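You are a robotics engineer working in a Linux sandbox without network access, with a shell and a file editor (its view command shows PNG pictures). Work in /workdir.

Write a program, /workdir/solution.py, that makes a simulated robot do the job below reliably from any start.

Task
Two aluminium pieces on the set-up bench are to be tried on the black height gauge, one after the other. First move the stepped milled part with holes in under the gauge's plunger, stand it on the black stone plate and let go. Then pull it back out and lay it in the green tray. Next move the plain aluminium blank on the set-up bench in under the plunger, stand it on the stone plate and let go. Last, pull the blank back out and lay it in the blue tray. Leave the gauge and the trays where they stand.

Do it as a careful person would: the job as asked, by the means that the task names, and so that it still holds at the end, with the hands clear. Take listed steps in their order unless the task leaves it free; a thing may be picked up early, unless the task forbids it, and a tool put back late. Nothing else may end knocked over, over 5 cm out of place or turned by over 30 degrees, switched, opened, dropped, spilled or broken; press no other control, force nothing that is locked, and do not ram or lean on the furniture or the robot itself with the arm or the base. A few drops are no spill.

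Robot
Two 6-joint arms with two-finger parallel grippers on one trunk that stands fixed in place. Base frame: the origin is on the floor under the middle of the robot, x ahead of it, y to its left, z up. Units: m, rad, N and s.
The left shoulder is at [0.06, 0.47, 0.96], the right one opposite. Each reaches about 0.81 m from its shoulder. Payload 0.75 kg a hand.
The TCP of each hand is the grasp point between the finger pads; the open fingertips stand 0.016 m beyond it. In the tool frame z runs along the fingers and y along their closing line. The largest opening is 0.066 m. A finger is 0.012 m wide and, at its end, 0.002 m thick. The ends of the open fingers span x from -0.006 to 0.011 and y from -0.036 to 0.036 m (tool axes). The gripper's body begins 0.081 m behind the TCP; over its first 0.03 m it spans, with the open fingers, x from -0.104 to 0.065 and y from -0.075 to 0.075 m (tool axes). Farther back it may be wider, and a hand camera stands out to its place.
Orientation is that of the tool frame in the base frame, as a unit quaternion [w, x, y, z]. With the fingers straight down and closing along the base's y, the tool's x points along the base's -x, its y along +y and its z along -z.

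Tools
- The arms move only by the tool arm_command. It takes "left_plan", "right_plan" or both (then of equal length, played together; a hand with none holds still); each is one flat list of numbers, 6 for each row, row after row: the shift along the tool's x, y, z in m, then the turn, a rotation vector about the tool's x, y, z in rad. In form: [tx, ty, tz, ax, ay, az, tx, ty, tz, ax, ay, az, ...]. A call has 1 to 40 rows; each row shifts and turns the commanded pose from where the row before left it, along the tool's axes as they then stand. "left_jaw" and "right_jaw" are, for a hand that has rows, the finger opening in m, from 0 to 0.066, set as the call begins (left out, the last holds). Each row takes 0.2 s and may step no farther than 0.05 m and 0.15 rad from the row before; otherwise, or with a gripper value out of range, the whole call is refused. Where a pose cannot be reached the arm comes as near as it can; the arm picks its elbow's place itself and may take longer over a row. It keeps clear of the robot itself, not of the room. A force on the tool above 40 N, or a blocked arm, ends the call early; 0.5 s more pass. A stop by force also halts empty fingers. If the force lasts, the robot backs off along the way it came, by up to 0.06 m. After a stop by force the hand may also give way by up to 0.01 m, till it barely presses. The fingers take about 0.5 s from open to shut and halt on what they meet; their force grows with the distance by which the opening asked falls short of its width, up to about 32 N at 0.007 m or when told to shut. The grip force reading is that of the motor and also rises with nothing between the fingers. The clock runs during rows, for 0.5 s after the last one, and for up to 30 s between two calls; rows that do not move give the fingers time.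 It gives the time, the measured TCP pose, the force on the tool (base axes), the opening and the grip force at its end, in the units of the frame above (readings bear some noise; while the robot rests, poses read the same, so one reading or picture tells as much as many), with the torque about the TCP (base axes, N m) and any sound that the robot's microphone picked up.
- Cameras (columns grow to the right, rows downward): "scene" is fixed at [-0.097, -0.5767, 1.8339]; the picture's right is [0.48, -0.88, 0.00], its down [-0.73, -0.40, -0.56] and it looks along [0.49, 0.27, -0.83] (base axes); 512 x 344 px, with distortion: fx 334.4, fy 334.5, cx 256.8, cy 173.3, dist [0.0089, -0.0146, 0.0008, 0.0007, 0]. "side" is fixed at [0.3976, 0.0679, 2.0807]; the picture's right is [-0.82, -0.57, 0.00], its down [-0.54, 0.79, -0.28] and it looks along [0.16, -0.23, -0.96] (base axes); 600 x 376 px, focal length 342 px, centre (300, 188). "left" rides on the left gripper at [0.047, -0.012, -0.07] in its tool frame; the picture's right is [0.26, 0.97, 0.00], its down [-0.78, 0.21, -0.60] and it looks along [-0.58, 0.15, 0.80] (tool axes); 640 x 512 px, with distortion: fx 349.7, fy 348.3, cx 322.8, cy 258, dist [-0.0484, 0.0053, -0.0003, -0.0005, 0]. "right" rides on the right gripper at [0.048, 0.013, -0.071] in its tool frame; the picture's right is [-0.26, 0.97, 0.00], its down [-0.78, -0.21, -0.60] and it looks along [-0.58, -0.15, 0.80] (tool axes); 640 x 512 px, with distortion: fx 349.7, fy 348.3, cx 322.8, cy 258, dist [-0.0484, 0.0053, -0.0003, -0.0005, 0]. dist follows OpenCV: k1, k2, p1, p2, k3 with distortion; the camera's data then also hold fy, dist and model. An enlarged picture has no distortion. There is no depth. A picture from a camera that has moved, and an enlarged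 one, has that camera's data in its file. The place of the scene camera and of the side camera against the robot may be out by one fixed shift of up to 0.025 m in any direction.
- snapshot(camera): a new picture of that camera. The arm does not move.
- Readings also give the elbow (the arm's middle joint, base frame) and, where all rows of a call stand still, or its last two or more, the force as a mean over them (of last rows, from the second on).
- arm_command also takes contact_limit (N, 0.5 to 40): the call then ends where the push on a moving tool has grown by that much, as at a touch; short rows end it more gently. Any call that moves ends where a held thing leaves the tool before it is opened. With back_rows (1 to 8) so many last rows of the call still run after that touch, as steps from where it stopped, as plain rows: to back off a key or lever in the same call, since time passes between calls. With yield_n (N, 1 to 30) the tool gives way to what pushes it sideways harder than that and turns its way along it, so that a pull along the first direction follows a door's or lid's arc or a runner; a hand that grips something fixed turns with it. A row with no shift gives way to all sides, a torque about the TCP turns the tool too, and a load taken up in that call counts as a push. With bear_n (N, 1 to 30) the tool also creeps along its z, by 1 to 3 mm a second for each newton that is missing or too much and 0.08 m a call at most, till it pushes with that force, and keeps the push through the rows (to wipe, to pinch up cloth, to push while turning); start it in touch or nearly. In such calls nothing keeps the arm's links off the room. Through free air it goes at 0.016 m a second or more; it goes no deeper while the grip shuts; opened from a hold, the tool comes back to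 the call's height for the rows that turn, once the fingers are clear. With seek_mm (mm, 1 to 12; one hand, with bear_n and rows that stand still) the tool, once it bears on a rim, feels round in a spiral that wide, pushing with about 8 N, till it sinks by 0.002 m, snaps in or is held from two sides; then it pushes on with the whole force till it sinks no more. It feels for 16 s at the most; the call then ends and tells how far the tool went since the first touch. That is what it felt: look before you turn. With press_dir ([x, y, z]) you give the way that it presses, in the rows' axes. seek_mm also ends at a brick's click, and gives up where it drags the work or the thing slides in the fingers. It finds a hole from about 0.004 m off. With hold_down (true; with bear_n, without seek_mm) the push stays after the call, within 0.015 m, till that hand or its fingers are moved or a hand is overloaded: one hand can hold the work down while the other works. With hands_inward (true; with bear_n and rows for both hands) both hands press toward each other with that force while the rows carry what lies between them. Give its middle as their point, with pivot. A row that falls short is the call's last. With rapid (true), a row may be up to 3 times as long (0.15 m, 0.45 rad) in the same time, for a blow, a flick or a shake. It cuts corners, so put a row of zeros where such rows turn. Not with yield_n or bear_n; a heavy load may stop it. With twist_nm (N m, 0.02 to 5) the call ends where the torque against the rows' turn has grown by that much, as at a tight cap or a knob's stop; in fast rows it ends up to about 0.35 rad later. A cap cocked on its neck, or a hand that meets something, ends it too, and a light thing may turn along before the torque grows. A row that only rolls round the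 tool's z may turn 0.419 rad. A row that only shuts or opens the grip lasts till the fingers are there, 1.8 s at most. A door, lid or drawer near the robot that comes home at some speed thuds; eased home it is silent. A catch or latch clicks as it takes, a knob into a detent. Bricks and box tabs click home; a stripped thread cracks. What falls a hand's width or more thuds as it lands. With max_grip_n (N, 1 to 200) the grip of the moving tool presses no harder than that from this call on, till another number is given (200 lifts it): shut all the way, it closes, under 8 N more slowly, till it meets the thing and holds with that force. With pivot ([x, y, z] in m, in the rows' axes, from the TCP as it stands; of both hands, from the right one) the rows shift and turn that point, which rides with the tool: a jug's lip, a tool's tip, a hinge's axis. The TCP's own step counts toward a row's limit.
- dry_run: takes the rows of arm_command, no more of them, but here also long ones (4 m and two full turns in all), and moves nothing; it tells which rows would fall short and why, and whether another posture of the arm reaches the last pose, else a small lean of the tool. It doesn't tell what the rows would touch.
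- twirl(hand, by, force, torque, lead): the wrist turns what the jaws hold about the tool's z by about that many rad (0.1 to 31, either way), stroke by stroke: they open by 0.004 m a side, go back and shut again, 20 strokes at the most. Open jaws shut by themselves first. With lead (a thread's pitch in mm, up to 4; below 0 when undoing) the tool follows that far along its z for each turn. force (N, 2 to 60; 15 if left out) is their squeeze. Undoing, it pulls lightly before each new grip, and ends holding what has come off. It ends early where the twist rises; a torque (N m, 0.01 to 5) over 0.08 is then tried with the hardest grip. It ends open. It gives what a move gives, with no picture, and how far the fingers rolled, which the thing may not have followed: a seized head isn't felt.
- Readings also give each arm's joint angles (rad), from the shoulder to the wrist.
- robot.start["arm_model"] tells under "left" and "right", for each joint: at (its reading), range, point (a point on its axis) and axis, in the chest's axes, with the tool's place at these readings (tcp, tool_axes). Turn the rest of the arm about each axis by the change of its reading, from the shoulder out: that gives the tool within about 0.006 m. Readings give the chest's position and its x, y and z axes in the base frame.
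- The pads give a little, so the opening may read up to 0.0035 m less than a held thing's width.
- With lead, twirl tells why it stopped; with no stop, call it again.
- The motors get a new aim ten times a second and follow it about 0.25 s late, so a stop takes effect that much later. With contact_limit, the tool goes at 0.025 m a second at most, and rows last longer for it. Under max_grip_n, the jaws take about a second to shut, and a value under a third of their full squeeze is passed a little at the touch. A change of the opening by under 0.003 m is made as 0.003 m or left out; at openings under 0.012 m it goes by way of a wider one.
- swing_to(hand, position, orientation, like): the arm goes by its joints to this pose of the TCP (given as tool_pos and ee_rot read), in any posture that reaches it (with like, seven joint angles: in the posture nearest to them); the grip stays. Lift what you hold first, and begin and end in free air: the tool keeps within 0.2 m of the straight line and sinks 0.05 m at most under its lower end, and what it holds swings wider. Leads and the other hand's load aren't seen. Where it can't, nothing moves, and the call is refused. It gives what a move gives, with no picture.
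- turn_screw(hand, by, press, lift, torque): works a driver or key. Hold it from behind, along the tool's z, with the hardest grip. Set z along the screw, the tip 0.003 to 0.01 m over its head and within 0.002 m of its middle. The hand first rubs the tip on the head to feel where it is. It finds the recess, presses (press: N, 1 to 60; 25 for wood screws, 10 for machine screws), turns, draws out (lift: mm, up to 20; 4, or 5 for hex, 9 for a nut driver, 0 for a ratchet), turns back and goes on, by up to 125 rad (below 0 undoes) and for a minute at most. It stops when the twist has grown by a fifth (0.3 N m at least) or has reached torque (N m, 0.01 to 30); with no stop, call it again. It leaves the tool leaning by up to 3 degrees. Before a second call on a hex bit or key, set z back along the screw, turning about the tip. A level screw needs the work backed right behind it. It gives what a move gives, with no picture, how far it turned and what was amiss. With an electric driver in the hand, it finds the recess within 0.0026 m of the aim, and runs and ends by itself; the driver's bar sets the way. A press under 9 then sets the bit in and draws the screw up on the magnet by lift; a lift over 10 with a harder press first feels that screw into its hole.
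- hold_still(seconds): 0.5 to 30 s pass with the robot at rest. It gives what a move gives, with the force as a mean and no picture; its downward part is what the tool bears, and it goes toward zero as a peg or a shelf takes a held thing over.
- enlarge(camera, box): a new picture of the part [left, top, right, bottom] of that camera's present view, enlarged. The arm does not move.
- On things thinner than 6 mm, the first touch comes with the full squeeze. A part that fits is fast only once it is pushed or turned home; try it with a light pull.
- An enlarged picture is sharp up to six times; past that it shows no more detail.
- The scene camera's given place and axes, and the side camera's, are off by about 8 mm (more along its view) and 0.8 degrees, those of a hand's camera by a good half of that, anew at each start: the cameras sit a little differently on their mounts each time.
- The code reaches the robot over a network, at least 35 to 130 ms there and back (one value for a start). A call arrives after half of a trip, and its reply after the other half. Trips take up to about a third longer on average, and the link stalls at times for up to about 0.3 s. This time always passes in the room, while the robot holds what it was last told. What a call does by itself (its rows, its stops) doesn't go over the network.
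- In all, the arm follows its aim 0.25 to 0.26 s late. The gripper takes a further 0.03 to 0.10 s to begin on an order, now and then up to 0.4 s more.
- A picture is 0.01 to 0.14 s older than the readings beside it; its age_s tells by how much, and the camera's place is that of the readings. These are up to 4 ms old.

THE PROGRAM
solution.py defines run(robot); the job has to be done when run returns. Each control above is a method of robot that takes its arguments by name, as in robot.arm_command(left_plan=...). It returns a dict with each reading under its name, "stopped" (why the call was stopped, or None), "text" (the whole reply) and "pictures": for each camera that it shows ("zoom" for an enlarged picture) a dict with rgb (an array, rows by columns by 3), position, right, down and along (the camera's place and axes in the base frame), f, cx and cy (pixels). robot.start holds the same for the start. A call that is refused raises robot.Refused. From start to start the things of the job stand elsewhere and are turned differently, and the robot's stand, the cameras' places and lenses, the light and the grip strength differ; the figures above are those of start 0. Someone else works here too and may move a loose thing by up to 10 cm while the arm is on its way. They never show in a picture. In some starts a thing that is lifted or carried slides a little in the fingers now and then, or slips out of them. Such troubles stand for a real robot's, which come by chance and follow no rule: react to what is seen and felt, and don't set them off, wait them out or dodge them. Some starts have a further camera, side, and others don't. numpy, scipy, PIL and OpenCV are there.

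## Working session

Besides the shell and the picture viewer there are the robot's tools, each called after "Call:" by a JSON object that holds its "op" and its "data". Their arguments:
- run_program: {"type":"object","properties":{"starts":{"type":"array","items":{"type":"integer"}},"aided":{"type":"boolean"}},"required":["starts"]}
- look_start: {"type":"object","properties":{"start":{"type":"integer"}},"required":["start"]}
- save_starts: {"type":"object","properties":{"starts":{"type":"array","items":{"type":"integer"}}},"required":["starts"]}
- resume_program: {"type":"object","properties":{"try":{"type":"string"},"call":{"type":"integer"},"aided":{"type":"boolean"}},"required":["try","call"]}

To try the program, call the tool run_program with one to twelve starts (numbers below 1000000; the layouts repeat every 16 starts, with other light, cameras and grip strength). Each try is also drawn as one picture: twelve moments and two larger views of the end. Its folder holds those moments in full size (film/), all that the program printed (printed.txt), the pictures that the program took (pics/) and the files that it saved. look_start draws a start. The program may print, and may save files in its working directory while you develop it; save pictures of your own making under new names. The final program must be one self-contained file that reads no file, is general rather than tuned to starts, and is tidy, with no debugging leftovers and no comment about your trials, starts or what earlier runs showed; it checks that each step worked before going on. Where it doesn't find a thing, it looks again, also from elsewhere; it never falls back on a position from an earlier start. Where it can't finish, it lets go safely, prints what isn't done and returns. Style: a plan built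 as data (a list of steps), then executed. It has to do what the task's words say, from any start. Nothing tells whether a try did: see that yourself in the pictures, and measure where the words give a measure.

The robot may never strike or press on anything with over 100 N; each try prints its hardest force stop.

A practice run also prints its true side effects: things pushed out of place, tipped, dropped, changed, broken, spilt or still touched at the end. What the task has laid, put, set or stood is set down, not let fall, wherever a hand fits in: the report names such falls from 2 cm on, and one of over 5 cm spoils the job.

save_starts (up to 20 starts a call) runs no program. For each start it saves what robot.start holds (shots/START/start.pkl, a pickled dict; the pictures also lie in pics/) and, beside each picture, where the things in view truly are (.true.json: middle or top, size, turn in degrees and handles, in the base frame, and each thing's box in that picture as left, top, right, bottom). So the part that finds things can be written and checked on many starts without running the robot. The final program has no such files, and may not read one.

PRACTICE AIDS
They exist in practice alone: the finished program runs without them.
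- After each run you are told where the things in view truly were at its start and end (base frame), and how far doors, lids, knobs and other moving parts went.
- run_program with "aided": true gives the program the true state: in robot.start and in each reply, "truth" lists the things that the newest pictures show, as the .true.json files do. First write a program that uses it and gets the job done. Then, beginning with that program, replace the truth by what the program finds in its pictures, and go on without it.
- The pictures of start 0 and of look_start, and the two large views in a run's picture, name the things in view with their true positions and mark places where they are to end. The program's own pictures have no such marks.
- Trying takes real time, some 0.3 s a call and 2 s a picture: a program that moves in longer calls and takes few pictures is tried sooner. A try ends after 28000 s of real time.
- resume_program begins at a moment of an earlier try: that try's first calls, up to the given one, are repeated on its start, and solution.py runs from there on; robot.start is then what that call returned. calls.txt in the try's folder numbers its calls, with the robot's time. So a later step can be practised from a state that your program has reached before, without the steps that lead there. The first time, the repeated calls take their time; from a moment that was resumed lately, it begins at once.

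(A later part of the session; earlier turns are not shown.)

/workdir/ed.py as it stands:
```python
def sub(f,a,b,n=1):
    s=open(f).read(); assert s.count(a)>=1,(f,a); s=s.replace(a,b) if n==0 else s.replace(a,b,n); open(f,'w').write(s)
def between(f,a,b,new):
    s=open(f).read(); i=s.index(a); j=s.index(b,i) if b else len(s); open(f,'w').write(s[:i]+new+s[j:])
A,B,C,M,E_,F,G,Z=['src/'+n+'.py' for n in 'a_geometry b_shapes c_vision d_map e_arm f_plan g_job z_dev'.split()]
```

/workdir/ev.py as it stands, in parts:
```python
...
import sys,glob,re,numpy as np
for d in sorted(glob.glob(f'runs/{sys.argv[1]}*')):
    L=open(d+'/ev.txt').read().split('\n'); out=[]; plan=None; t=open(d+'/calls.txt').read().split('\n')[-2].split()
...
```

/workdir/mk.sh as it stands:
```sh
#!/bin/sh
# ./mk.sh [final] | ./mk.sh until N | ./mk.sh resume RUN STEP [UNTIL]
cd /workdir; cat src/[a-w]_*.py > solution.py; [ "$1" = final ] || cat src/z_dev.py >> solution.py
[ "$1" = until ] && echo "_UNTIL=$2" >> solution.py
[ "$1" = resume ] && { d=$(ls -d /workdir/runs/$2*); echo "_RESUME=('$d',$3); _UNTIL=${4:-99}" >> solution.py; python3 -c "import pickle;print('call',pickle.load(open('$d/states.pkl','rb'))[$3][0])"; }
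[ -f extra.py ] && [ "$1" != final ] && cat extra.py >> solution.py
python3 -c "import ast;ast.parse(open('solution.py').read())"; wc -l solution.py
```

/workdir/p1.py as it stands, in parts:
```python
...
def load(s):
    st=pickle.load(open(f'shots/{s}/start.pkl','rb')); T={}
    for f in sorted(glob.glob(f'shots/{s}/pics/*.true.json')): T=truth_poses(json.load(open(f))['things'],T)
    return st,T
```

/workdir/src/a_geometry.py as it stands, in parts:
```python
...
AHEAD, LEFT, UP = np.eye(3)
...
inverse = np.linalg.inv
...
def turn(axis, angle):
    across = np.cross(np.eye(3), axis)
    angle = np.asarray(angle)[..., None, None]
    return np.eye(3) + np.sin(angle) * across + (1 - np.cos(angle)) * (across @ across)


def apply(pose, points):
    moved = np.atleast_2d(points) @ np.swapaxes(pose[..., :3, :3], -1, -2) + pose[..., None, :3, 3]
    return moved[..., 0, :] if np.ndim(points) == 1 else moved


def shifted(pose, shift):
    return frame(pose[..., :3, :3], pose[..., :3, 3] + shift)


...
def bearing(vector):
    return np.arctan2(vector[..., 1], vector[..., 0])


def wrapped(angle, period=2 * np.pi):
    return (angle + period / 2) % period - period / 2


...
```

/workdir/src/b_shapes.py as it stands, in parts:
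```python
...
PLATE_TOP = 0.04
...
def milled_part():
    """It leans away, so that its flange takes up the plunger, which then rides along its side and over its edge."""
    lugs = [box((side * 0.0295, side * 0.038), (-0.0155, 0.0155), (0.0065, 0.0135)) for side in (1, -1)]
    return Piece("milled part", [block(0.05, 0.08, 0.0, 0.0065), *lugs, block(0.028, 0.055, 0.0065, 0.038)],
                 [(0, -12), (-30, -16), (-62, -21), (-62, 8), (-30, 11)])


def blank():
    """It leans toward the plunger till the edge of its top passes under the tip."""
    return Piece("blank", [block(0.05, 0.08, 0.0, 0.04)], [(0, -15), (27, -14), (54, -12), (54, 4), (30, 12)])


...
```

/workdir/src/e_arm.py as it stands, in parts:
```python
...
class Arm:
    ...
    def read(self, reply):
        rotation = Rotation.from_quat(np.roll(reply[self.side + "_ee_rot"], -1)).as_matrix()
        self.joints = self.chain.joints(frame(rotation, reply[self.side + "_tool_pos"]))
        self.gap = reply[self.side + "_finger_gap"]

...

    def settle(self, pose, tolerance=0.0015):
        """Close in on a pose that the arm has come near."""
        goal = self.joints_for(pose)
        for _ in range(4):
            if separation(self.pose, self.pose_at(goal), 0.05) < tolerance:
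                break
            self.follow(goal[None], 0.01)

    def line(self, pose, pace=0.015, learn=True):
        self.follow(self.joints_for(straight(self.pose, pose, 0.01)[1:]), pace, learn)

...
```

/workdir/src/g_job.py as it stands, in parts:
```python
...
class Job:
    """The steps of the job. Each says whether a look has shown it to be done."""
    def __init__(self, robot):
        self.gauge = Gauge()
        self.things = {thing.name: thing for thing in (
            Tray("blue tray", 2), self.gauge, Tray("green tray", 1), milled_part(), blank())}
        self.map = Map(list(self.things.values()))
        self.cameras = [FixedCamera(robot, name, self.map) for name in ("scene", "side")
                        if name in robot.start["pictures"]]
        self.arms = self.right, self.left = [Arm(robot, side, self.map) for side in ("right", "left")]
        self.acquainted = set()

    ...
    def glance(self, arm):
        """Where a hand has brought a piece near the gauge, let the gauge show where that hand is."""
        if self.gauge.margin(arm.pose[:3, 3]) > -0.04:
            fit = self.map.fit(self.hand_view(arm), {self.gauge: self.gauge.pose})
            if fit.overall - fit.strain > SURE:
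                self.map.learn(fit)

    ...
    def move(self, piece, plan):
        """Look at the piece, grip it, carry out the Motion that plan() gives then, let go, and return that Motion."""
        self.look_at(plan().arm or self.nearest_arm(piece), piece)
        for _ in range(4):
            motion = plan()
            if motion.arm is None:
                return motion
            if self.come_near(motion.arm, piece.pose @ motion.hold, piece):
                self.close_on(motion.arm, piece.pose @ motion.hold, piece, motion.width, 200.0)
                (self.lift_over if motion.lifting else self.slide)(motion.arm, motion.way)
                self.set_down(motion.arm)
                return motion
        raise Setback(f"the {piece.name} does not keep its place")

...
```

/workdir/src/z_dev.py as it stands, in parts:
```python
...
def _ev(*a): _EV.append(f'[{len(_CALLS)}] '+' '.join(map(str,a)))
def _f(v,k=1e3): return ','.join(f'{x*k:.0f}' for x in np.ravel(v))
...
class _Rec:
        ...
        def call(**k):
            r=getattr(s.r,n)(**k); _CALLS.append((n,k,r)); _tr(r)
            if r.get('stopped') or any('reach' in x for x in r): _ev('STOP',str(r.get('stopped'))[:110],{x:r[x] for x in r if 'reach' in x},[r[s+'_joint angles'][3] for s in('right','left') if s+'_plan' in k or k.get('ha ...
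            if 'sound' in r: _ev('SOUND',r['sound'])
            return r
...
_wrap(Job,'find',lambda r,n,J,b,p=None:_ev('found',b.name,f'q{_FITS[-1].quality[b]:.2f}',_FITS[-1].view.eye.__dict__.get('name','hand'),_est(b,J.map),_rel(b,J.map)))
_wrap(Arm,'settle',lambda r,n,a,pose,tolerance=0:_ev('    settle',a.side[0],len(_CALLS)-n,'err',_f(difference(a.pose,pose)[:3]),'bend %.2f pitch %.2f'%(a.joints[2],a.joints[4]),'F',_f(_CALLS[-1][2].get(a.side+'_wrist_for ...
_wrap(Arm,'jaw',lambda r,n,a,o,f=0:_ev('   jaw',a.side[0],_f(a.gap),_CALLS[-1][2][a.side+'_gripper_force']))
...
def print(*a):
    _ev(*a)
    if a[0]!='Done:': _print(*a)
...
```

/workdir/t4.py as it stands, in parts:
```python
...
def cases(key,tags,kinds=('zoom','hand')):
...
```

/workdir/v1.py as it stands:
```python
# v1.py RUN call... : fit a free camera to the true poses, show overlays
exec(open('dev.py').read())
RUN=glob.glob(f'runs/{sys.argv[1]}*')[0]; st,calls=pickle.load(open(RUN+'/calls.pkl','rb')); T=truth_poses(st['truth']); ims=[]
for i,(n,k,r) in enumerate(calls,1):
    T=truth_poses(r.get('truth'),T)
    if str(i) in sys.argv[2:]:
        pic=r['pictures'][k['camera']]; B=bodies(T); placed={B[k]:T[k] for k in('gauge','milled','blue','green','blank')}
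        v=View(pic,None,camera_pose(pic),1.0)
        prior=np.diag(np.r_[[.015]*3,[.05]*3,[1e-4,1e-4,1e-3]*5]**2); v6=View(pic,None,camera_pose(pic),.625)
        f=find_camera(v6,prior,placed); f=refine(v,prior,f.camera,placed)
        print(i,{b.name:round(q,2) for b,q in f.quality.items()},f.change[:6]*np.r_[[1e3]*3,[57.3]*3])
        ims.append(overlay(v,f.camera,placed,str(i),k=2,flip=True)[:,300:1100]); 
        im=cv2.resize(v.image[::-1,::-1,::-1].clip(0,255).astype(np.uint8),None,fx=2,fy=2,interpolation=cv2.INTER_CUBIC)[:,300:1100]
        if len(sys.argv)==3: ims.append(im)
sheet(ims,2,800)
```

Call:
{"op": "run_program", "data": {"starts": [36,38,40,43], "aided": true}}

```text
start 36: the program ran to its end; ended at 736 s after 264 calls; force stops 1, the hardest at 40 N; side effects: none; picture: runs/022_start36/film.png
truly, at the start (base frame, m): milled part middle [0.61, -0.266, 0.873], turned -180.0 degrees; gauge plate top [0.62, 0.009, 0.89], turned -90.0 degrees; green parts tray top [0.604, 0.413, 0.854], turned -168.0 degrees; aluminium blank middle [0.577, -0.511, 0.87], turned -77.0 degrees; blue blank tray top [0.64, -0.216, 0.854], turned -90.0 degrees; gauge plunger middle [0.62, 0.009, 1.081], slid to -0.0 (shut 0.0, open 0.07); height gauge middle [0.62, 0.044, 0.995], turned -90.0 degrees; emergency stop button middle [-0.095, -0.628, 1.02], slid to 0.0 (shut 0.0, open 0.008)
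truly, at the end (base frame, m): milled part middle [0.612, 0.418, 0.873], turned -154.0 degrees; gauge plate top [0.62, 0.009, 0.89], turned -90.0 degrees; green parts tray top [0.604, 0.413, 0.854], turned -168.0 degrees; aluminium blank middle [0.64, -0.219, 0.874], turned -30.0 degrees; blue blank tray top [0.64, -0.216, 0.854], turned -90.0 degrees; green parts tray middle [0.604, 0.413, 0.861], turned -168.0 degrees
truly, parts that move: gauge plunger slides from 0 (shut) to 70 (open) mm: -0 at the start, -0 to 24 on the way, -0 at the end; emergency stop button slides from 0 (shut) to 8 (open) mm: 0 at the start, 0 to 0 on the way, 0 at the end; bench vise right jaw slides from 0 (shut) to 6 (open) mm: 0 at the start, 0 to 0 on the way, 0 at the end; bench vise lever turns from -35 (shut) to 35 (open) degrees: 35 at the start, 35 to 35 on the way, 35 at the end; gauge data button slides from 0 (shut) to 2 (open) mm: -0 at the start, -0 to -0 on the way, -0 at the end; bench vise left jaw slides from 0 (shut) to 6 (open) mm: 0 at the start, 0 to 0 on the way, 0 at the end; parts scale tare button slides from 0 (shut) to 2 (open) mm: -0 at the start, -0 to -0 on the way, -0 at the end
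Setback: the right arm was held up: right hand out of reach, approached as far as the arm can

start 38: the program ran to its end; ended at 947 s after 298 calls; force stops 0; side effects: none; picture: runs/022_start38/film.png
truly, at the start (base frame, m): milled part middle [0.66, -0.198, 0.873], turned 180.0 degrees; gauge plate top [0.67, 0.077, 0.89], turned -90.0 degrees; green parts tray top [0.647, 0.454, 0.854], turned 175.0 degrees; aluminium blank middle [0.606, -0.421, 0.87], turned 2.0 degrees; blue blank tray top [0.69, -0.148, 0.854], turned -90.0 degrees; vise clamp switch middle [0.008, -0.591, 1.19], turned to -45.0 degrees (shut -45.0, open 45.0); gauge plunger middle [0.67, 0.077, 1.081], slid to -0.0 (shut 0.0, open 0.07); stop button middle [-0.045, -0.598, 1.105], slid to -0.0 (shut 0.0, open 0.004); emergency stop button middle [-0.045, -0.578, 1.02], slid to 0.0 (shut 0.0, open 0.008); main switch middle [0.008, -0.591, 1.285], turned to 45.0 degrees (shut -45.0, open 45.0); height gauge middle [0.67, 0.112, 0.995], turned -90.0 degrees
truly, at the end (base frame, m): milled part middle [0.651, 0.453, 0.873], turned 144.0 degrees; gauge plate top [0.67, 0.076, 0.89], turned -90.0 degrees; green parts tray top [0.647, 0.454, 0.854], turned 175.0 degrees; aluminium blank middle [0.688, -0.148, 0.874], turned -28.0 degrees; blue blank tray top [0.69, -0.148, 0.854], turned -90.0 degrees; start button middle [0.025, -0.598, 1.105], slid to -0.0 (shut 0.0, open 0.004); vise clamp switch middle [0.008, -0.591, 1.19], turned to -45.0 degrees (shut -45.0, open 45.0); green parts tray middle [0.647, 0.454, 0.861], turned 175.0 degrees; main switch middle [0.008, -0.591, 1.285], turned to 45.0 degrees (shut -45.0, open 45.0); emergency stop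 button middle [-0.045, -0.578, 1.02], slid to 0.0 (shut 0.0, open 0.008)
truly, parts that move: vise clamp switch turns from -45 (shut) to 45 (open) degrees: -45 at the start, -45 to -45 on the way, -45 at the end; gauge plunger slides from 0 (shut) to 70 (open) mm: -0 at the start, -0 to 40 on the way, -0 at the end; stop button slides from 0 (shut) to 4 (open) mm: -0 at the start, -0 to -0 on the way, -0 at the end; emergency stop button slides from 0 (shut) to 8 (open) mm: 0 at the start, 0 to 0 on the way, 0 at the end; main switch turns from -45 (shut) to 45 (open) degrees: 45 at the start, 45 to 45 on the way, 45 at the end; bench vise right jaw slides from 0 (shut) to 6 (open) mm: 0 at the start, 0 to 0 on the way, 0 at the end; gauge data button slides from 0 (shut) to 2 (open) mm: -0 at the start, -0 to -0 on the way, -0 at the end; bench vise left jaw slides from 0 (shut) to 6 (open) mm: 0 at the start, 0 to 0 on the way, 0 at the end

start 40: the program ran to its end; ended at 695 s after 289 calls; force stops 0; side effects: part tipped; picture: runs/022_start40/film.png
truly, at the start (base frame, m): milled part middle [0.638, -0.2, 0.873], turned -180.0 degrees; gauge plate top [0.648, 0.075, 0.89], turned -90.0 degrees; green parts tray top [0.64, 0.417, 0.854], turned 104.0 degrees; aluminium blank middle [0.636, -0.46, 0.87], turned 66.0 degrees; blue blank tray top [0.668, -0.15, 0.854], turned -90.0 degrees; start button middle [-0.025, -0.648, 1.105], slid to -0.0 (shut 0.0, open 0.004); gauge plunger middle [0.648, 0.075, 1.081], slid to -0.0 (shut 0.0, open 0.07); height gauge middle [0.648, 0.11, 0.995], turned -90.0 degrees; stop button middle [-0.095, -0.648, 1.105], slid to -0.0 (shut 0.0, open 0.004); emergency stop button middle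 [-0.095, -0.628, 1.02], slid to 0.0 (shut 0.0, open 0.008)
truly, at the end (base frame, m): milled part middle [0.591, 0.263, 0.882], turned -164.0 degrees; gauge plate top [0.647, 0.075, 0.89], turned -90.0 degrees; green parts tray top [0.639, 0.421, 0.854], turned 103.0 degrees; aluminium blank middle [0.636, -0.46, 0.87], turned 66.0 degrees; blue blank tray top [0.668, -0.15, 0.854], turned -90.0 degrees; green parts tray middle [0.639, 0.421, 0.861], turned 103.0 degrees; start button middle [-0.025, -0.648, 1.105], slid to -0.0 (shut 0.0, open 0.004)
truly, parts that move: start button slides from 0 (shut) to 4 (open) mm: -0 at the start, -0 to -0 on the way, -0 at the end; gauge plunger slides from 0 (shut) to 70 (open) mm: -0 at the start, -0 to 31.1 on the way, -0 at the end; stop button slides from 0 (shut) to 4 (open) mm: -0 at the start, -0 to -0 on the way, -0 at the end; emergency stop button slides from 0 (shut) to 8 (open) mm: 0 at the start, 0 to 0 on the way, 0 at the end; bench vise right jaw slides from 0 (shut) to 6 (open) mm: 0 at the start, 0 to 0 on the way, 0 at the end; bench vise lever turns from -35 (shut) to 35 (open) degrees: 35 at the start, 35 to 35 on the way, 35 at the end; gauge data button slides from 0 (shut) to 2 (open) mm: -0 at the start, -0 to -0 on the way, -0 at the end; bench vise left jaw slides from 0 (shut) to 6 (open) mm: 0 at the start, 0 to 0 on the way, 0 at the end
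Setback: the left arm was held up: stopped in row 12 (left hand): the held thing left the tool; the commanded pose is now the measured one
Setback: the milled part is not to be found
Setback: the milled part is not to be found
Setback: the milled part is not to be found
Setback: the milled part is not to be found
Not done: lay the milled part in the green tray; stand the blank on the stone plate; move the blank in under the plunger and let go; pull the blank back out; lay the blank in the blue tray

start 43: the program ran to its end; ended at 707 s after 253 calls; force stops 0; side effects: none; picture: runs/022_start43/film.png
truly, at the start (base frame, m): milled part middle [0.572, -0.3, 0.873], turned 180.0 degrees; gauge plate top [0.582, -0.025, 0.89], turned -90.0 degrees; green parts tray top [0.602, 0.27, 0.854], turned -90.0 degrees; aluminium blank middle [0.616, -0.469, 0.87], turned -10.0 degrees; blue blank tray top [0.602, -0.25, 0.854], turned -90.0 degrees; gauge plunger middle [0.582, -0.025, 1.081], slid to -0.0 (shut 0.0, open 0.07); height gauge middle [0.582, 0.01, 0.995], turned -90.0 degrees; blue blank tray middle [0.602, -0.25, 0.861], turned -90.0 degrees; green parts tray middle [0.602, 0.27, 0.861], turned -90.0 degrees
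truly, at the end (base frame, m): milled part middle [0.601, 0.272, 0.873], turned -180.0 degrees; gauge plate top [0.582, -0.026, 0.89], turned -90.0 degrees; green parts tray top [0.602, 0.27, 0.854], turned -90.0 degrees; aluminium blank middle [0.605, -0.253, 0.874], turned -16.0 degrees; blue blank tray top [0.602, -0.25, 0.854], turned -90.0 degrees; green parts tray middle [0.602, 0.27, 0.861], turned -90.0 degrees; blue blank tray middle [0.602, -0.25, 0.861], turned -90.0 degrees
truly, parts that move: gauge plunger slides from 0 (shut) to 70 (open) mm: -0 at the start, -0 to 32.5 on the way, -0 at the end; gauge data button slides from 0 (shut) to 2 (open) mm: -0 at the start, -0 to -0 on the way, -0 at the end; bench vise right jaw slides from 0 (shut) to 6 (open) mm: 0 at the start, 0 to 0 on the way, 0 at the end; bench vise left jaw slides from 0 (shut) to 6 (open) mm: 0 at the start, 0 to 0 on the way, 0 at the end; bench vise lever turns from -35 (shut) to 35 (open) degrees: 35 at the start, 35 to 35 on the way, 35 at the end; parts scale tare button slides from 0 (shut) to 2 (open) mm: -0 at the start, -0 to -0 on the way, -0 at the end
```

```bash
cd /workdir && python3 ev.py 022
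```

```text
== 022_start36 layout 4 264 calls 735.6 s
  [15]found milled part q0.77 side est 25,-278;90 true -10,-275;-90 z0.854 tilt0 | [33]m Cr c3 d35/35 h0 b0 ga(-44,-34;68) | [70]m Sr c3 d24/24 h0 b11 ga(-2,-6;71) | [78]STOP the force on the tool passed its limit at 40 N (the readings are from  [0.848] | OK:move | [101]m Sr c2 d26/26 h0 b22 ga(-52,29;68) | [107]STOP STOP None {'right hand out of reach, approached as far as the arm can' [1.133] | [128]m Cl c1 d45/45 h90 b0 gr(0,0;-63) | OK:lay | [155]b Cr c2 d35/35 h0 b0 ga(-44,-42;61) | [203]b Sr c1 d31/31 h0 b16 ga(0,0;61) | OK:move | [230]b Sr c1 d28/28 h0 b11 ga(-44,-43;61) | [251]b Cr c0 d35/35 h0 b0 bl(0,0;61) | OK:lay | OK:take
== 022_start38 layout 6 298 calls 947.2 s
  [15]found milled part q0.75 side est -36,-278;-90 true -10,-275;-90 z0.854 tilt0 | [21]see r milled q0.64 jump -1,-19,-1 est -26,-279;-90 true -10,-275;-90 z0.854 tilt0 | [25]see r milled q0.58 jump 2,-3,-6 est -25,-280;89 true -10,-275;-90 z0.854 tilt0 | [28]m Cr c25 d30/25 h-15 b6 ga(-60,-50;60) | [69]m Sr c12 d16/16 h0 b22 ga(-11,-14;51) | OK:move | [104]m Sr c7 d21/21 h0 b22 ga(-52,22;53) | [131]m Cl c1 d45/45 h-90 b0 gr(0,0;56) | OK:lay | [154]see r blank q0.51 jump -36,104,-0 est -53,-460;-2 true 27,-496;87 z0.850 tilt0 | [171]b Sr c15 d26/26 h-15 b0 bl(24,-273;35) | [191]b Cr c23 d30/25 h0 b6 ga(-60,-51;53) | [231]b Sr c12 d16/16 h0 b33 ga(-7,-10;56) | OK:move | [260]b Sr c13 d18/18 h0 b33 ga(-59,-51;68) | [284]b Cr c9 d20/30 h-7 b6 bl(22,0;61) | OK:lay | OK:take
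== 022_start40 layout 8 289 calls 695.1 s
  [25]m Cr c11 d30/30 h-8 b6 ga(-52,-42;60) | [59]see r milled q0.55 jump -1,-2,-1 est -56,-44;62 true -53,-43;61 z0.890 tilt0 plunger 0.0272 | [62]m Sr c7 d16/16 h0 b22 ga(-5,-11;65) | OK:move | [86]see r milled q0.45 jump -1,-1,1 est -2,-12;64 true -1,-12;64 z0.890 tilt0 plunger 0.008 | [92]m Sr c5 d18/18 h0 b22 ga(-52,22;68) | [122]m Cl c1 d45/45 h90 b0 gr(0,0;-61) | [125]STOP the held thing left the tool} [1.599] [1.599] | [133]see l milled FAIL jump 0,0,0 est -72,151;-90 true -56,188;-74 z0.841 tilt137 | [135]see l milled FAIL jump 0,0,0 est -72,151;-90 true -56,188;-74 z0.841 tilt137 | [168]Setback: the milled part is not to be found | [173]see l milled FAIL jump 0,0,0 est -70,153;-90 true -56,188;-74 z0.841 tilt137 | [175]see l milled FAIL jump 0,0,0 est -70,153;-90 true -56,188;-74 z0.841 tilt137 | [208]Setback: the milled part is not to be found | [213]see l milled FAIL jump 0,0,0 est -70,153;-90 true -56,188;-74 z0.841 tilt137 | [215]see l milled FAIL jump 0,0,0 est -70,153;-90 true -56,188;-74 z0.841 tilt137 | [248]Setback: the milled part is not to be found | [253]see l milled FAIL jump 0,0,0 est -70,153;-90 true -56,188;-74 z0.841 tilt137 | [255]see l milled FAIL jump 0,0,0 est -70,153;-90 true -56,188;-74 z0.841 tilt137 | [288]Setback: the milled part is not to be found | [289]Not done: lay the milled part in the green tray; stand the blank on the stone plate; move the blank in under the plunger and let go; pull the blank ba
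== 022_start43 layout 11 253 calls 707.0 s
  [28]m Cr c2 d45/45 h0 b0 ga(-44,-35;68) | [74]m Sr c2 d36/36 h0 b16 ga(0,0;70) | OK:move | [99]m Sr c2 d38/38 h0 b22 ga(-52,22;60) | [122]m Cl c1 d45/45 h90 b0 gr(0,0;-90) | OK:lay | [148]b Cr c1 d35/35 h0 b0 ga(-44,-34;-90) | [197]b Sr c1 d33/33 h0 b6 ga(0,0;75) | OK:move | [222]b Sr c1 d33/33 h0 b11 ga(-44,-34;-90) | [241]b Cr c0 d40/40 h0 b0 bl(0,0;75) | OK:lay | OK:take
```

```bash
cd /workdir && grep -c "left the tool" runs/*/ev.txt | grep -v ":0"; grep -h "STOP.*left the tool" runs/*/ev.txt | cut -c1-60; sed -n '/^\[113\]/,/^\[135\]/p' runs/022_start40/ev.txt | cut -c1-170; python3 - <<'E'
import pickle,numpy as np
s,c=pickle.load(open('runs/022_start40/calls.pkl','rb'))
for i in range(121,133):
    n,k,r=c[i]; print(i+1,n,len(k.get('left_plan',[]))//6,r.get('t'),r.get('left_tool_pos'),r.get('left_finger_gap'),r.get('left_gripper_force'),r.get('left_wrist_force'),r.get('sound'))
print(c[124][2]['text'][:400])
E
ls runs/022_start40/pics | grep -n left | sed -n '6,16p' | grep png
```

```text
runs/021_start32/ev.txt:2
runs/022_start40/ev.txt:2
[30] STOP stopped in row 19 (right hand): the held thing lef
[125] STOP stopped in row 12 (left hand): the held thing lef
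[113]     settle l 0 err 1,-0,-3 bend 1.17 pitch 0.54 F -14,10,0
[114]   see l milled q0.64 jump -0,1,0 est -50,20;69 true -49,21;68 z0.890 tilt0 
[116]     settle l 1 err 0,1,-0 bend 1.13 pitch 0.55 F 11,-9,-5
[121]     settle l 4 err 1,-1,2 bend 1.01 pitch 0.55 F -6,6,-4
[122]    jaw l 54 33.1
[123]     settle l 0 err -1,1,-2 bend 0.98 pitch 0.60 F 1,0,-11
[125] STOP stopped in row 12 (left hand): the held thing left the tool; the commanded pose is now the measured one {} [1.599]
[126] Setback: the left arm was held up: stopped in row 12 (left hand): the held thing left the tool; the commanded pose is now the measured one
[127]    jaw l 66 0.1
[131]   see l green  q0.84 jump 0,1,-2   
[131] PLAN milled Cl c1 d57/57 h0 b6 gr(0,0;-61)
[133]   see l milled FAIL jump 0,0,0 est -72,151;-90 true -56,188;-74 z0.841 tilt137 
[135]   see l milled FAIL jump 0,0,0 est -72,151;-90 true -56,188;-74 z0.841 tilt137 
122 arm_command 4 356.9 [0.5955, 0.0942, 0.9271] 0.0536 33.1 [-8.9, 7.5, -0.6] None
123 arm_command 6 358.8 [0.595, 0.0958, 0.9447] 0.0536 32.9 [1.1, 0.1, -11.4] None
124 arm_command 23 364.0 [0.5742, 0.1676, 0.9462] 0.0536 32.9 [12.4, -9.5, -6.3] None
125 arm_command 13 367.2 [0.5748, 0.2249, 0.9548] 0.0 19.1 [-1.8, 1.1, -1.1] None
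126 swing_to 0 368.0 [0.5746, 0.2248, 0.9523] 0.0 19.2 [-1.2, 0.2, 3.5] None
127 arm_command 4 369.8 [0.5738, 0.2254, 0.9506] 0.066 0.1 [-1.4, 0.6, 5.4] None
128 arm_command 13 372.9 [0.5525, 0.227, 0.9714] 0.066 0.0 [15.1, -9.0, -4.0] None
129 arm_command 12 375.9 [0.5191, 0.2277, 1.0029] 0.066 0.0 [14.5, -9.5, -1.2] None
130 arm_command 23 381.1 [0.5452, 0.4263, 0.973] 0.066 0.0 [-14.8, -0.1, -4.1] None
131 snapshot 0 None None None None None None
132 arm_command 14 385.1 [0.4882, 0.2678, 0.9747] 0.066 0.0 [-12.7, 7.2, -3.5] None
133 snapshot 0 None None None None None None
t: 367.2
left_tool_pos: [0.5748, 0.2249, 0.9548]
left_ee_rot: [0.391, 0.017, 0.92, -0.001]
left_wrist_force: [-1.8, 1.1, -1.1]
left_ft_torque: [0.01, -0.11, -0.09]
left_finger_gap: 0.0
left_gripper_force: 19.1
left_joint angles: [0.578, 0.389, 0.0, 1.599, -0.775, 0.574, 1.079]
left_elbow: [0.2011, 0.378, 1.215]
right_tool_pos: [0.361, -0.4638, 1.1191]
right_ee_rot: [0.136, -0.018, 0.99, 0.013]
rig
36:058_left.png
38:060_left.png
40:064_left.png
58:139_left.png
60:141_left.png
62:144_left.png
```

```bash
cd /workdir && cat > pv.py <<'E'
# pv.py RUN cols width call... : raw pictures by call number
import cv2,sys,glob,pickle,numpy as np
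st,calls=pickle.load(open(glob.glob(f'runs/{sys.argv[1]}*')[0]+'/calls.pkl','rb')); cols,w=int(sys.argv[2]),int(sys.argv[3]); ims=[]
for a in sys.argv[4:]:
    for name,p in calls[int(a)-1][2]['pictures'].items():
        im=p['rgb'][:,:,::-1]
        if name in('left','right'): im=im[::-1,::-1]
        h=int(w*.8); k=min(w/im.shape[1],h/im.shape[0]); im=cv2.resize(im,None,fx=k,fy=k,interpolation=cv2.INTER_AREA if k<1 else cv2.INTER_CUBIC)
        o=np.zeros((h,w,3),np.uint8); o[:im.shape[0],:im.shape[1]]=im[:h,:w]; cv2.putText(o,a+' '+name,(4,16),0,.55,(0,255,255),1); ims.append(o)
while len(ims)%cols: ims.append(ims[0]*0)
cv2.imwrite('v/a.png',np.vstack([np.hstack(ims[i:i+cols]) for i in range(0,len(ims),cols)]))
E
python3 - <<'E'
import pickle
s,c=pickle.load(open('/workdir/runs/022_start40/calls.pkl','rb'))
print([(i+1,k.get('camera')) for i,(n,k,r) in enumerate(c) if n=='enlarge'][:30])
E
python3 pv.py 022_start40 2 560 133 135
```

```text
[(7, 'scene'), (8, 'scene'), (9, 'scene'), (10, 'scene'), (11, 'scene'), (12, 'scene'), (137, 'scene'), (138, 'scene'), (139, 'scene'), (140, 'scene'), (141, 'scene'), (142, 'scene'), (143, 'scene'), (144, 'scene'), (145, 'side'), (146, 'side'), (147, 'side'), (148, 'side'), (149, 'side'), (150, 'side'), (151, 'side'), (177, 'scene'), (178, 'scene'), (179, 'scene'), (180, 'scene'), (181, 'scene'), (182, 'scene'), (183, 'scene'), (184, 'scene'), (185, 'side')]
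```

View /workdir/v/a.png

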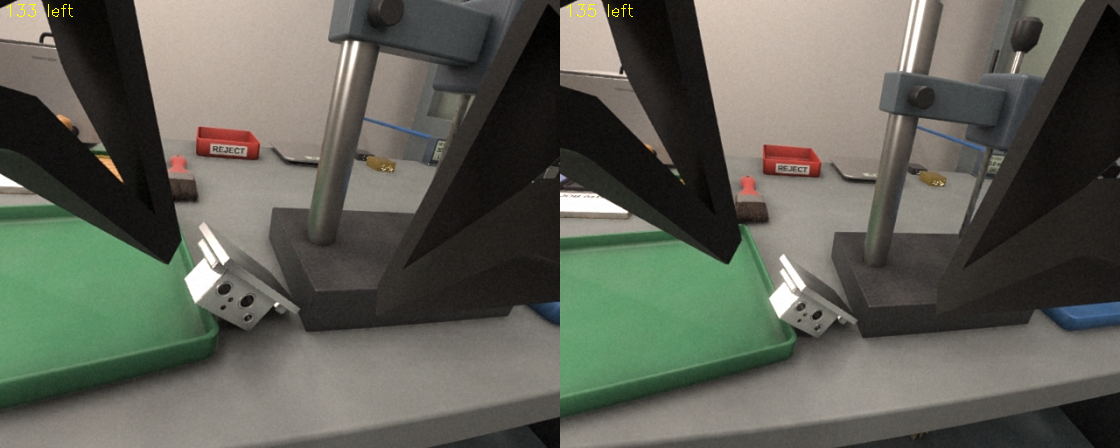

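```bash
cd /workdir
cat > extra.py <<'E'
def _stage(J,arm,pose,tag):
    r=arm.robot.snapshot(camera=arm.side); p=arm.held.body; t=_TRUTH[{'blank':'aluminium blank'}.get(p.name,p.name)]; g=np.array(_TRUTH['gauge plate']['top'])
    est=arm.pose@inverse(arm.held.hold); yaw=J._yaw; R=turn(UP,-yaw); c=R@(np.array(t['centre'])-g); ce=R@(apply(est,UP*p.height/2)-J.gauge.place-UP*PLATE_TOP); cw=R@(apply(pose@inverse(arm.held.hold),UP*p.height/2)-J.gauge.place-UP*PLATE_TOP)
    last=next(x[2] for x in reversed(_CALLS) if x[0]=='arm_command')
    _ev('STAGE',tag,'want',_f(cw),'est',_f(ce),'lean %.0f'%np.degrees(np.arccos(est[2,2])),'| true',_f(c),'tilt',t['tilt'],'yaw %.0f'%wrapped(t['yaw']+90-np.degrees(yaw),180),'plg %.0f'%(1e3*_TRUTH['gauge plunger']['now']),'gap',_f(arm.gap,1e4),'F',_f(R@last[arm.side+'_wrist_force'],1),'G',_f(g[:2]))
def _slide(J,arm,way):
    if len(way)==1: return _slide0(J,arm,way)
    J._yaw=bearing(way[-1][:,2]); arm.load=-0.3
    for i,pose in enumerate(way,1):
        arm.line(pose,0.008,learn=False)
        if i==1: J.glance(arm)
        arm.settle(shifted(pose,UP*(arm.pose-pose)[2,3]),0.003); _stage(J,arm,pose,i)
_slide0=Job.slide; Job.slide=_slide
TRIES=1
E
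./mk.sh until 3
```

```text
1722 solution.py
```

Call:
{"op": "run_program", "data": {"starts": [33], "aided": true}}

```text
start 33: the program ran to its end; ended at 238 s after 93 calls; force stops 0; side effects: none; picture: runs/023_start33/film.png
truly, at the start (base frame, m): milled part middle [0.61, -0.343, 0.873], turned -180.0 degrees; gauge plate top [0.62, -0.068, 0.89], turned -90.0 degrees; green parts tray top [0.604, 0.265, 0.854], turned 84.0 degrees; aluminium blank middle [0.547, -0.514, 0.87], turned 38.0 degrees; blue blank tray top [0.64, -0.293, 0.854], turned -90.0 degrees; gauge plunger middle [0.62, -0.068, 1.081], slid to -0.0 (shut 0.0, open 0.07); height gauge middle [0.62, -0.033, 0.995], turned -90.0 degrees; blue blank tray middle [0.64, -0.293, 0.861], turned -90.0 degrees; green parts tray middle [0.604, 0.265, 0.861], turned 84.0 degrees
truly, at the end (base frame, m): milled part middle [0.607, -0.062, 0.909], turned 148.0 degrees; gauge plate top [0.622, -0.069, 0.89], turned -89.0 degrees; green parts tray top [0.604, 0.265, 0.854], turned 84.0 degrees; aluminium blank middle [0.547, -0.514, 0.87], turned 38.0 degrees; blue blank tray top [0.64, -0.293, 0.854], turned -90.0 degrees; green parts tray middle [0.604, 0.265, 0.861], turned 84.0 degrees; blue blank tray middle [0.64, -0.293, 0.861], turned -90.0 degrees; start button middle [-0.025, -0.698, 1.105], slid to -0.0 (shut 0.0, open 0.004)
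truly, parts that move: gauge plunger slides from 0 (shut) to 70 (open) mm: -0 at the start, -0 to 11.9 on the way, -0 at the end; bench vise right jaw slides from 0 (shut) to 6 (open) mm: 0 at the start, 0 to 0 on the way, 0 at the end; start button slides from 0 (shut) to 4 (open) mm: -0 at the start, -0 to -0 on the way, -0 at the end; gauge data button slides from 0 (shut) to 2 (open) mm: -0 at the start, -0 to -0 on the way, -0 at the end; bench vise lever turns from -35 (shut) to 35 (open) degrees: 35 at the start, 35 to 35 on the way, 35 at the end; bench vise left jaw slides from 0 (shut) to 6 (open) mm: 0 at the start, 0 to 0 on the way, 0 at the end; parts scale tare button slides from 0 (shut) to 2 (open) mm: -0 at the start, -0 to -0 on the way, -0 at the end
Not done: move the milled part in under the plunger and let go; pull the milled part back out; lay the milled part in the green tray; stand the blank on the stone plate; move the blank in under the plunger and let go; pull the blank back out; lay the blank in the blue tray
```

```bash
cd /workdir && grep -E "STAGE|glance|PLAN|see" runs/023*/ev.txt | tail -14 | cut -c1-190
```

```text
[38]   see r milled q0.74 jump 0,-2,-0 est -46,-35;60 true -44,-35;60 z0.890 tilt0 
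[38] PLAN milled Wr c22 d38/38 h0 b16 ga(-7,-10;55)
[40]   see r milled q0.72 jump -0,-0,0 est -46,-35;60 true -44,-35;60 z0.890 tilt0 
[40] PLAN milled Wr c22 d38/38 h0 b16 ga(-7,-10;55)
[43]   see r milled q0.69 jump -0,-1,-0 est -45,-35;60 true -44,-35;60 z0.890 tilt0 
[53]   glance q0.76 jump 0,1,0 true -5,-52;56 z0.890 tilt0 est -7,-51,40
[56] STAGE 1 want -49,-28,20 est -49,-28,20 lean 1 | true -48,-31,19 tilt 1 yaw 1 plg -0 gap 274 F 17,-9,-2 G 620,-68
[58] STAGE 2 want -11,-25,20 est -13,-27,19 lean 0 | true -11,-30,19 tilt 0 yaw 1 plg -0 gap 274 F -15,7,4 G 620,-68
[63] STAGE 3 want -11,-18,30 est -10,-20,31 lean 30 | true -10,-23,29 tilt 29 yaw 0 plg -0 gap 274 F 21,-17,-1 G 620,-68
[68] STAGE 4 want -11,-11,32 est -12,-14,35 lean 61 | true -11,-15,31 tilt 61 yaw 0 plg 12 gap 274 F 7,-9,4 G 620,-68
[74] STAGE 5 want -11,18,32 est -11,24,34 lean 63 | true -10,22,31 tilt 62 yaw 1 plg 3 gap 274 F -4,11,5 G 620,-68
[80] STAGE 6 want -11,9,30 est -6,24,31 lean 30 | true -5,23,29 tilt 30 yaw 2 plg -0 gap 277 F -24,28,3 G 621,-68
[86] STAGE 7 want -11,1,20 est -6,15,20 lean 0 | true -5,15,19 tilt 1 yaw 2 plg 0 gap 277 F 3,12,-0 G 622,-69
[92]   see r milled q0.71 jump 1,-3,-1 est -16,6;57 true -15,7;58 z0.890 tilt0 
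```

```bash
cd /workdir && python3 - <<'E'
exec(open('ed.py').read())
sub(B,"[(0, -12), (-30, -16), (-62, -21), (-62, 8), (-30, 11)]","[(0, -12), (-30, -16), (-60, -20), (-60, -3), (-42, 5), (-20, 11)]")
E
./mk.sh resume 023_start33 3 7
```

```text
call 38
1722 solution.py
```

Call:
{"op": "resume_program", "data": {"try": "023_start33", "call": 38, "aided": true}}

```text
start 33: the program ran to its end; ended at 533 s after 159 calls; force stops 1, the hardest at 40 N; side effects: none; picture: runs/024_start33/film.png
truly, at the start (base frame, m): milled part middle [0.61, -0.343, 0.873], turned -180.0 degrees; gauge plate top [0.62, -0.068, 0.89], turned -90.0 degrees; green parts tray top [0.604, 0.265, 0.854], turned 84.0 degrees; aluminium blank middle [0.547, -0.514, 0.87], turned 38.0 degrees; blue blank tray top [0.64, -0.293, 0.854], turned -90.0 degrees; gauge plunger middle [0.62, -0.068, 1.081], slid to -0.0 (shut 0.0, open 0.07); height gauge middle [0.62, -0.033, 0.995], turned -90.0 degrees; blue blank tray middle [0.64, -0.293, 0.861], turned -90.0 degrees; green parts tray middle [0.604, 0.265, 0.861], turned 84.0 degrees
truly, at the end (base frame, m): milled part middle [0.602, 0.266, 0.873], turned -157.0 degrees; gauge plate top [0.62, -0.068, 0.89], turned -90.0 degrees; green parts tray top [0.604, 0.265, 0.854], turned 84.0 degrees; aluminium blank middle [0.631, -0.117, 0.91], turned 103.0 degrees; blue blank tray top [0.64, -0.293, 0.854], turned -90.0 degrees; green parts tray middle [0.604, 0.265, 0.861], turned 84.0 degrees; blue blank tray middle [0.64, -0.293, 0.861], turned -90.0 degrees; start button middle [-0.025, -0.698, 1.105], slid to -0.0 (shut 0.0, open 0.004)
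truly, parts that move: gauge plunger slides from 0 (shut) to 70 (open) mm: -0 at the start, -0 to 24 on the way, -0 at the end; bench vise right jaw slides from 0 (shut) to 6 (open) mm: 0 at the start, 0 to 0 on the way, 0 at the end; start button slides from 0 (shut) to 4 (open) mm: -0 at the start, -0 to -0 on the way, -0 at the end; bench vise lever turns from -35 (shut) to 35 (open) degrees: 35 at the start, 35 to 35 on the way, 35 at the end; bench vise left jaw slides from 0 (shut) to 6 (open) mm: 0 at the start, 0 to 0 on the way, 0 at the end; gauge data button slides from 0 (shut) to 2 (open) mm: -0 at the start, -0 to -0 on the way, -0 at the end; parts scale tare button slides from 0 (shut) to 2 (open) mm: -0 at the start, -0 to -0 on the way, -0 at the end
Setback: the right arm was held up: stopped in row 6 (right hand): the force on the tool passed its limit at 40 N (the readings are from after the stop); the commanded pose is now the measured one
Not done: move the blank in under the plunger and let go; pull the blank back out; lay the blank in the blue tray
```

```bash
cd /workdir && python3 ev.py 024 | sed 's/ | \[[0-9]*\]STAGE/\nSTAGE/g' | cut -c1-700
```

```text
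== 024_start33 layout 1 197 calls 532.7 s
  [46]m Wr c22 d36/36 h0 b16 ga(-7,-10;55)
STAGE 1 want -49,-28,19 est -49,-27,18 lean 0 | true -47,-30,19 tilt 0 yaw 1 plg -0 gap 274 F -4,3,6 G 620,-68
STAGE 2 want -12,-25,19 est -12,-26,19 lean 0 | true -11,-29,19 tilt 0 yaw 1 plg -0 gap 274 F -18,10,4 G 620,-68
STAGE 3 want -12,-18,29 est -12,-17,30 lean 30 | true -11,-20,29 tilt 30 yaw 0 plg -0 gap 274 F -13,7,4 G 620,-68
STAGE 4 want -12,-10,32 est -12,-8,34 lean 60 | true -11,-12,31 tilt 60 yaw 0 plg 14 gap 274 F -7,2,1 G 620,-68
STAGE 5 want -12,7,32 est -11,9,34 lean 60 | true -11,6,31 tilt 60 yaw 0 plg 24 gap 274 F -13,6,-1 G 620,-68
STAGE 6 want -12,8,31 est -10,10,33 lean 42 | true -10,7,31 tilt 42 yaw 0 plg 22 gap 274 F 9,-2,-6 G 620,-68
STAGE 7 want -12,5,26 est -10,4,26 lean 19 | true -11,1,26 tilt 18 yaw 1 plg 16 gap 274 F -20,15,2 G 620,-68
STAGE 8 want -12,1,19 est -12,-2,19 lean 1 | true -11,-5,19 tilt 1 yaw 0 plg 8 gap 274 F 19,-12,-6 G 620,-68 | OK:move | [89]see r milled q0.54 jump -1,1,-1 est -4,-13;54 true -2,-12;54 z0.890 tilt0 plunger 0.008 | [92]m Sr c1 d36/36 h0 b16 ga(-52,38;60) | [121]m Cl c2 d35/35 h-90 b0 gr(0,0;-66) | OK:lay | [144]b Cr c19 d45/45 h0 b0 ga(-44,-42;-0) | [168]b Wr c19 d38/38 h0 b16 ga(-6,-2;15)
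STAGE 1 want -55,-39,19 est -55,-40,20 lean 0 | true -56,-40,20 tilt 0 yaw 0 plg -0 gap 497 F -2,-0,0 G 620,-68
STAGE 2 want -5,-39,19 est -6,-40,20 lean 0 | true -6,-40,20 tilt 0 yaw 0 plg -0 gap 497 F -19,-6,6 G 620,-68
STAGE 3 want -5,-45,29 est -5,-48,29 lean 27 | true -6,-46,29 tilt 26 yaw 0 plg -0 gap 497 F 13,9,-4 G 620,-68
STAGE 4 want -5,-43,31 est -6,-42,32 lean 54 | true -6,-40,32 tilt 53 yaw 0 plg -0 gap 497 F -18,-7,6 G 620,-68
STAGE 5 want -5,-27,31 est -5,-30,32 lean 54 | true -5,-29,32 tilt 54 yaw 0 plg 0 gap 497 F 25,14,-3 G 620,-68 | [189]STOP the force on the tool passed its limit at 40 N (the readings are from  [1.068] | [197]Not done: move the blank in under the plunger and let go; pull the blank back out; lay the blank in the blue tray
```

```bash
cd /workdir && cat > cl.py <<'E'
# cl.py RUN from to side : readings per call
import pickle,glob,sys,numpy as np
np.set_printoptions(precision=2,suppress=True,linewidth=200)
s,c=pickle.load(open(glob.glob(f'runs/{sys.argv[1]}*')[0]+'/calls.pkl','rb')); sd=sys.argv[4] if len(sys.argv)>4 else 'right'
for i in range(int(sys.argv[2])-1,int(sys.argv[3])):
    n,k,r=c[i]
    if sd+'_tool_pos' in r: print(i+1,n[:5],len(k.get(sd+'_plan',[]))//6,(np.array(r[sd+'_tool_pos'])*1e3).round().astype(int),'q',np.array(r[sd+'_joint angles'])[[0,1,3,4,5,6]],'F',np.round(r[sd+'_wrist_force']).astype(int),'T',r[sd+'_ft_torque'],'g',r[sd+'_finger_gap'],(r['stopped'] or '')[:18],r.get('sound',''))
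    else: print(i+1,n)
E
python3 cl.py 024 179 194; python3 - <<'E'
import pickle
s,c=pickle.load(open('/workdir/runs/024_start33/calls.pkl','rb'))
print([i+1 for i,(n,k,r) in enumerate(c) if n=='snapshot'][-6:]); print(c[188][2]['stopped'])
E
```

```text
179 snapshot
180 arm_c 37 [595 -96 927] q [ 0.87  0.89  1.02 -1.28  1.05  0.62] F [-14 -15   6] T [0.35, -0.06, 0.37] g 0.0497  
181 arm_c 5 [ 598 -101  926] q [ 0.86  0.89  1.01 -1.28  1.05  0.62] F [-15 -11   6] T [0.13, -0.08, 0.15] g 0.0497  
182 snapshot
183 arm_c 13 [600 -94 927] q [ 0.87  0.93  0.93 -1.27  1.1   0.58] F [-16 -24   6] T [-0.04, -0.29, 0.2] g 0.0497  
184 arm_c 5 [598 -91 927] q [ 0.87  0.93  0.93 -1.26  1.09  0.58] F [12 10 -6] T [-0.4, -0.09, -0.32] g 0.0497  
185 arm_c 4 [596 -88 927] q [ 0.88  0.93  0.93 -1.26  1.09  0.58] F [21 20 -3] T [-0.3, 0.16, -0.36] g 0.0497  
186 snapshot
187 arm_c 30 [601 -99 932] q [ 0.8   0.78  1.09 -1.04  0.86  0.78] F [17 15  0] T [-0.37, -0.17, -0.34] g 0.0497  
188 arm_c 6 [601 -98 931] q [ 0.81  0.79  1.07 -1.04  0.87  0.78] F [-19 -30   5] T [0.2, -0.41, 0.22] g 0.0497  
189 arm_c 6 [601 -99 932] q [ 0.81  0.79  1.07 -1.04  0.88  0.77] F [-1 -1  0] T [0.22, -0.15, 0.15] g 0.0497 stopped in row 6 ( 
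190 swing 0 [601 -99 931] q [ 0.81  0.79  1.07 -1.04  0.88  0.77] F [-4 -3  7] T [0.06, 0.21, -0.08] g 0.0497  
191 arm_c 40 [ 606 -121  929] q [ 0.67  0.63  1.32 -0.78  0.47  0.95] F [17 17 -6] T [-0.11, 0.02, -0.17] g 0.0497  
192 arm_c 7 [ 606 -123  929] q [ 0.66  0.62  1.33 -0.75  0.45  0.93] F [17 15 -4] T [-0.21, 0.14, -0.17] g 0.0497  
193 arm_c 6 [ 607 -122  928] q [ 0.66  0.63  1.34 -0.79  0.44  0.95] F [-2 -4 12] T [-0.43, 0.33, -0.32] g 0.0497  
194 arm_c 4 [ 602 -117  914] q [ 0.67  0.65  1.34 -0.76  0.44  0.94] F [-6 -5  1] T [0.16, -0.22, 0.2] g 0.0659  
[170, 173, 175, 179, 182, 186]
stopped in row 6 (right hand): the force on the tool passed its limit at 40 N (the readings are from after the stop); the commanded pose is now the measured one
```

```bash
cd /workdir && python3 - <<'E'
exec(open('ed.py').read())
sub(B,"[(0, -15), (27, -14), (54, -12), (54, 4), (30, 12)]","[(0, -15), (26, -14), (51, -12), (51, 9), (38, 14), (20, 19)]")
sub(E_,"def settle(self, pose, tolerance=0.0015):","def settle(self, pose, tolerance=0.0015, tries=4):")
sub(E_,"for _ in range(4):","for _ in range(tries):")
sub(Z,"pose,tolerance=0:","pose,tolerance=0,tries=0:")
sub('extra.py',"0.003); _stage","0.003,1); _stage")
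E
./mk.sh resume 024_start33 7 7
```

```text
call 159
1722 solution.py
```

Call:
{"op": "resume_program", "data": {"try": "024_start33", "call": 159, "aided": true}}

```text
start 33: the program ran to its end; ended at 536 s after 41 calls; force stops 0; side effects: none; picture: runs/025_start33/film.png
truly, at the start (base frame, m): milled part middle [0.61, -0.343, 0.873], turned -180.0 degrees; gauge plate top [0.62, -0.068, 0.89], turned -90.0 degrees; green parts tray top [0.604, 0.265, 0.854], turned 84.0 degrees; aluminium blank middle [0.547, -0.514, 0.87], turned 38.0 degrees; blue blank tray top [0.64, -0.293, 0.854], turned -90.0 degrees; gauge plunger middle [0.62, -0.068, 1.081], slid to -0.0 (shut 0.0, open 0.07); height gauge middle [0.62, -0.033, 0.995], turned -90.0 degrees; blue blank tray middle [0.64, -0.293, 0.861], turned -90.0 degrees; green parts tray middle [0.604, 0.265, 0.861], turned 84.0 degrees
truly, at the end (base frame, m): milled part middle [0.602, 0.266, 0.873], turned -157.0 degrees; gauge plate top [0.621, -0.064, 0.89], turned -91.0 degrees; green parts tray top [0.604, 0.265, 0.854], turned 84.0 degrees; aluminium blank middle [0.632, -0.092, 0.91], turned 95.0 degrees; blue blank tray top [0.64, -0.293, 0.854], turned -90.0 degrees; green parts tray middle [0.604, 0.265, 0.861], turned 84.0 degrees; blue blank tray middle [0.64, -0.293, 0.861], turned -90.0 degrees; start button middle [-0.025, -0.698, 1.105], slid to -0.0 (shut 0.0, open 0.004)
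truly, parts that move: gauge plunger slides from 0 (shut) to 70 (open) mm: -0 at the start, -0 to 24 on the way, -0 at the end; gauge data button slides from 0 (shut) to 2 (open) mm: -0 at the start, -0 to -0 on the way, -0 at the end; bench vise right jaw slides from 0 (shut) to 6 (open) mm: 0 at the start, 0 to 0 on the way, 0 at the end; bench vise left jaw slides from 0 (shut) to 6 (open) mm: 0 at the start, 0 to 0 on the way, 0 at the end; parts scale tare button slides from 0 (shut) to 2 (open) mm: -0 at the start, -0 to -0 on the way, -0 at the end; start button slides from 0 (shut) to 4 (open) mm: -0 at the start, -0 to -0 on the way, -0 at the end; bench vise lever turns from -35 (shut) to 35 (open) degrees: 35 at the start, 35 to 35 on the way, 35 at the end
Not done: move the blank in under the plunger and let go; pull the blank back out; lay the blank in the blue tray
```

```bash
cd /workdir && python3 ev.py 025 | sed 's/ | \[[0-9]*\]STAGE/\nSTAGE/g' | cut -c1-400
```

```text
== 025_start33 layout 1 200 calls 535.6 s
  [169]b Wr c18 d38/38 h0 b22 ga(-6,-1;10)
STAGE 1 want -55,-39,20 est -56,-37,20 lean 0 | true -57,-37,20 tilt 1 yaw 0 plg -0 gap 497 F 14,14,-2 G 620,-68
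STAGE 2 want -5,-39,20 est -4,-40,19 lean 1 | true -5,-40,20 tilt 0 yaw 1 plg -0 gap 497 F -5,0,8 G 620,-68
STAGE 3 want -5,-44,29 est -6,-40,28 lean 26 | true -7,-39,29 tilt 25 yaw 1 plg -0 gap 497 F -11,-1,7 G 620,-68
STAGE 4 want -5,-42,32 est -5,-40,31 lean 52 | true -6,-39,32 tilt 51 yaw 1 plg -0 gap 497 F -12,-4,8 G 620,-68 | [183]settle r 1 err 4,-8,-0 bend 0.61 pitch 1.20 F -9,-17,6
STAGE 5 want -5,-21,32 est -2,-31,31 lean 52 | true -3,-29,32 tilt 51 yaw 0 plg 0 gap 497 F -12,-15,6 G 620,-68 | [186]settle r 1 err 8,-16,-0 bend 0.71 pitch 1.08 F -13,-27,4
STAGE 6 want -5,-17,31 est 0,-35,30 lean 39 | true -1,-34,31 tilt 38 yaw -1 plg 1 gap 497 F -17,-24,4 G 620,-68 | [189]settle r 1 err 13,-21,0 bend 0.86 pitch 0.87 F 4,-15,6
STAGE 7 want -5,-10,27 est 5,-34,27 lean 20 | true 4,-34,27 tilt 19 yaw -3 plg -0 gap 497 F 2,-16,6 G 620,-68 | [192]settle r 1 err 14,-21,-1 bend 1.02 pitch 0.59 F -5,-26,6
STAGE 8 want -5,1,20 est 6,-24,19 lean 1 | true 4,-29,20 tilt 0 yaw -5 plg 1 gap 500 F -9,-24,6 G 621,-64 | [200]Not done: move the blank in under the plunger and let go; pull the blank back out; lay the blank in the blue tray
```

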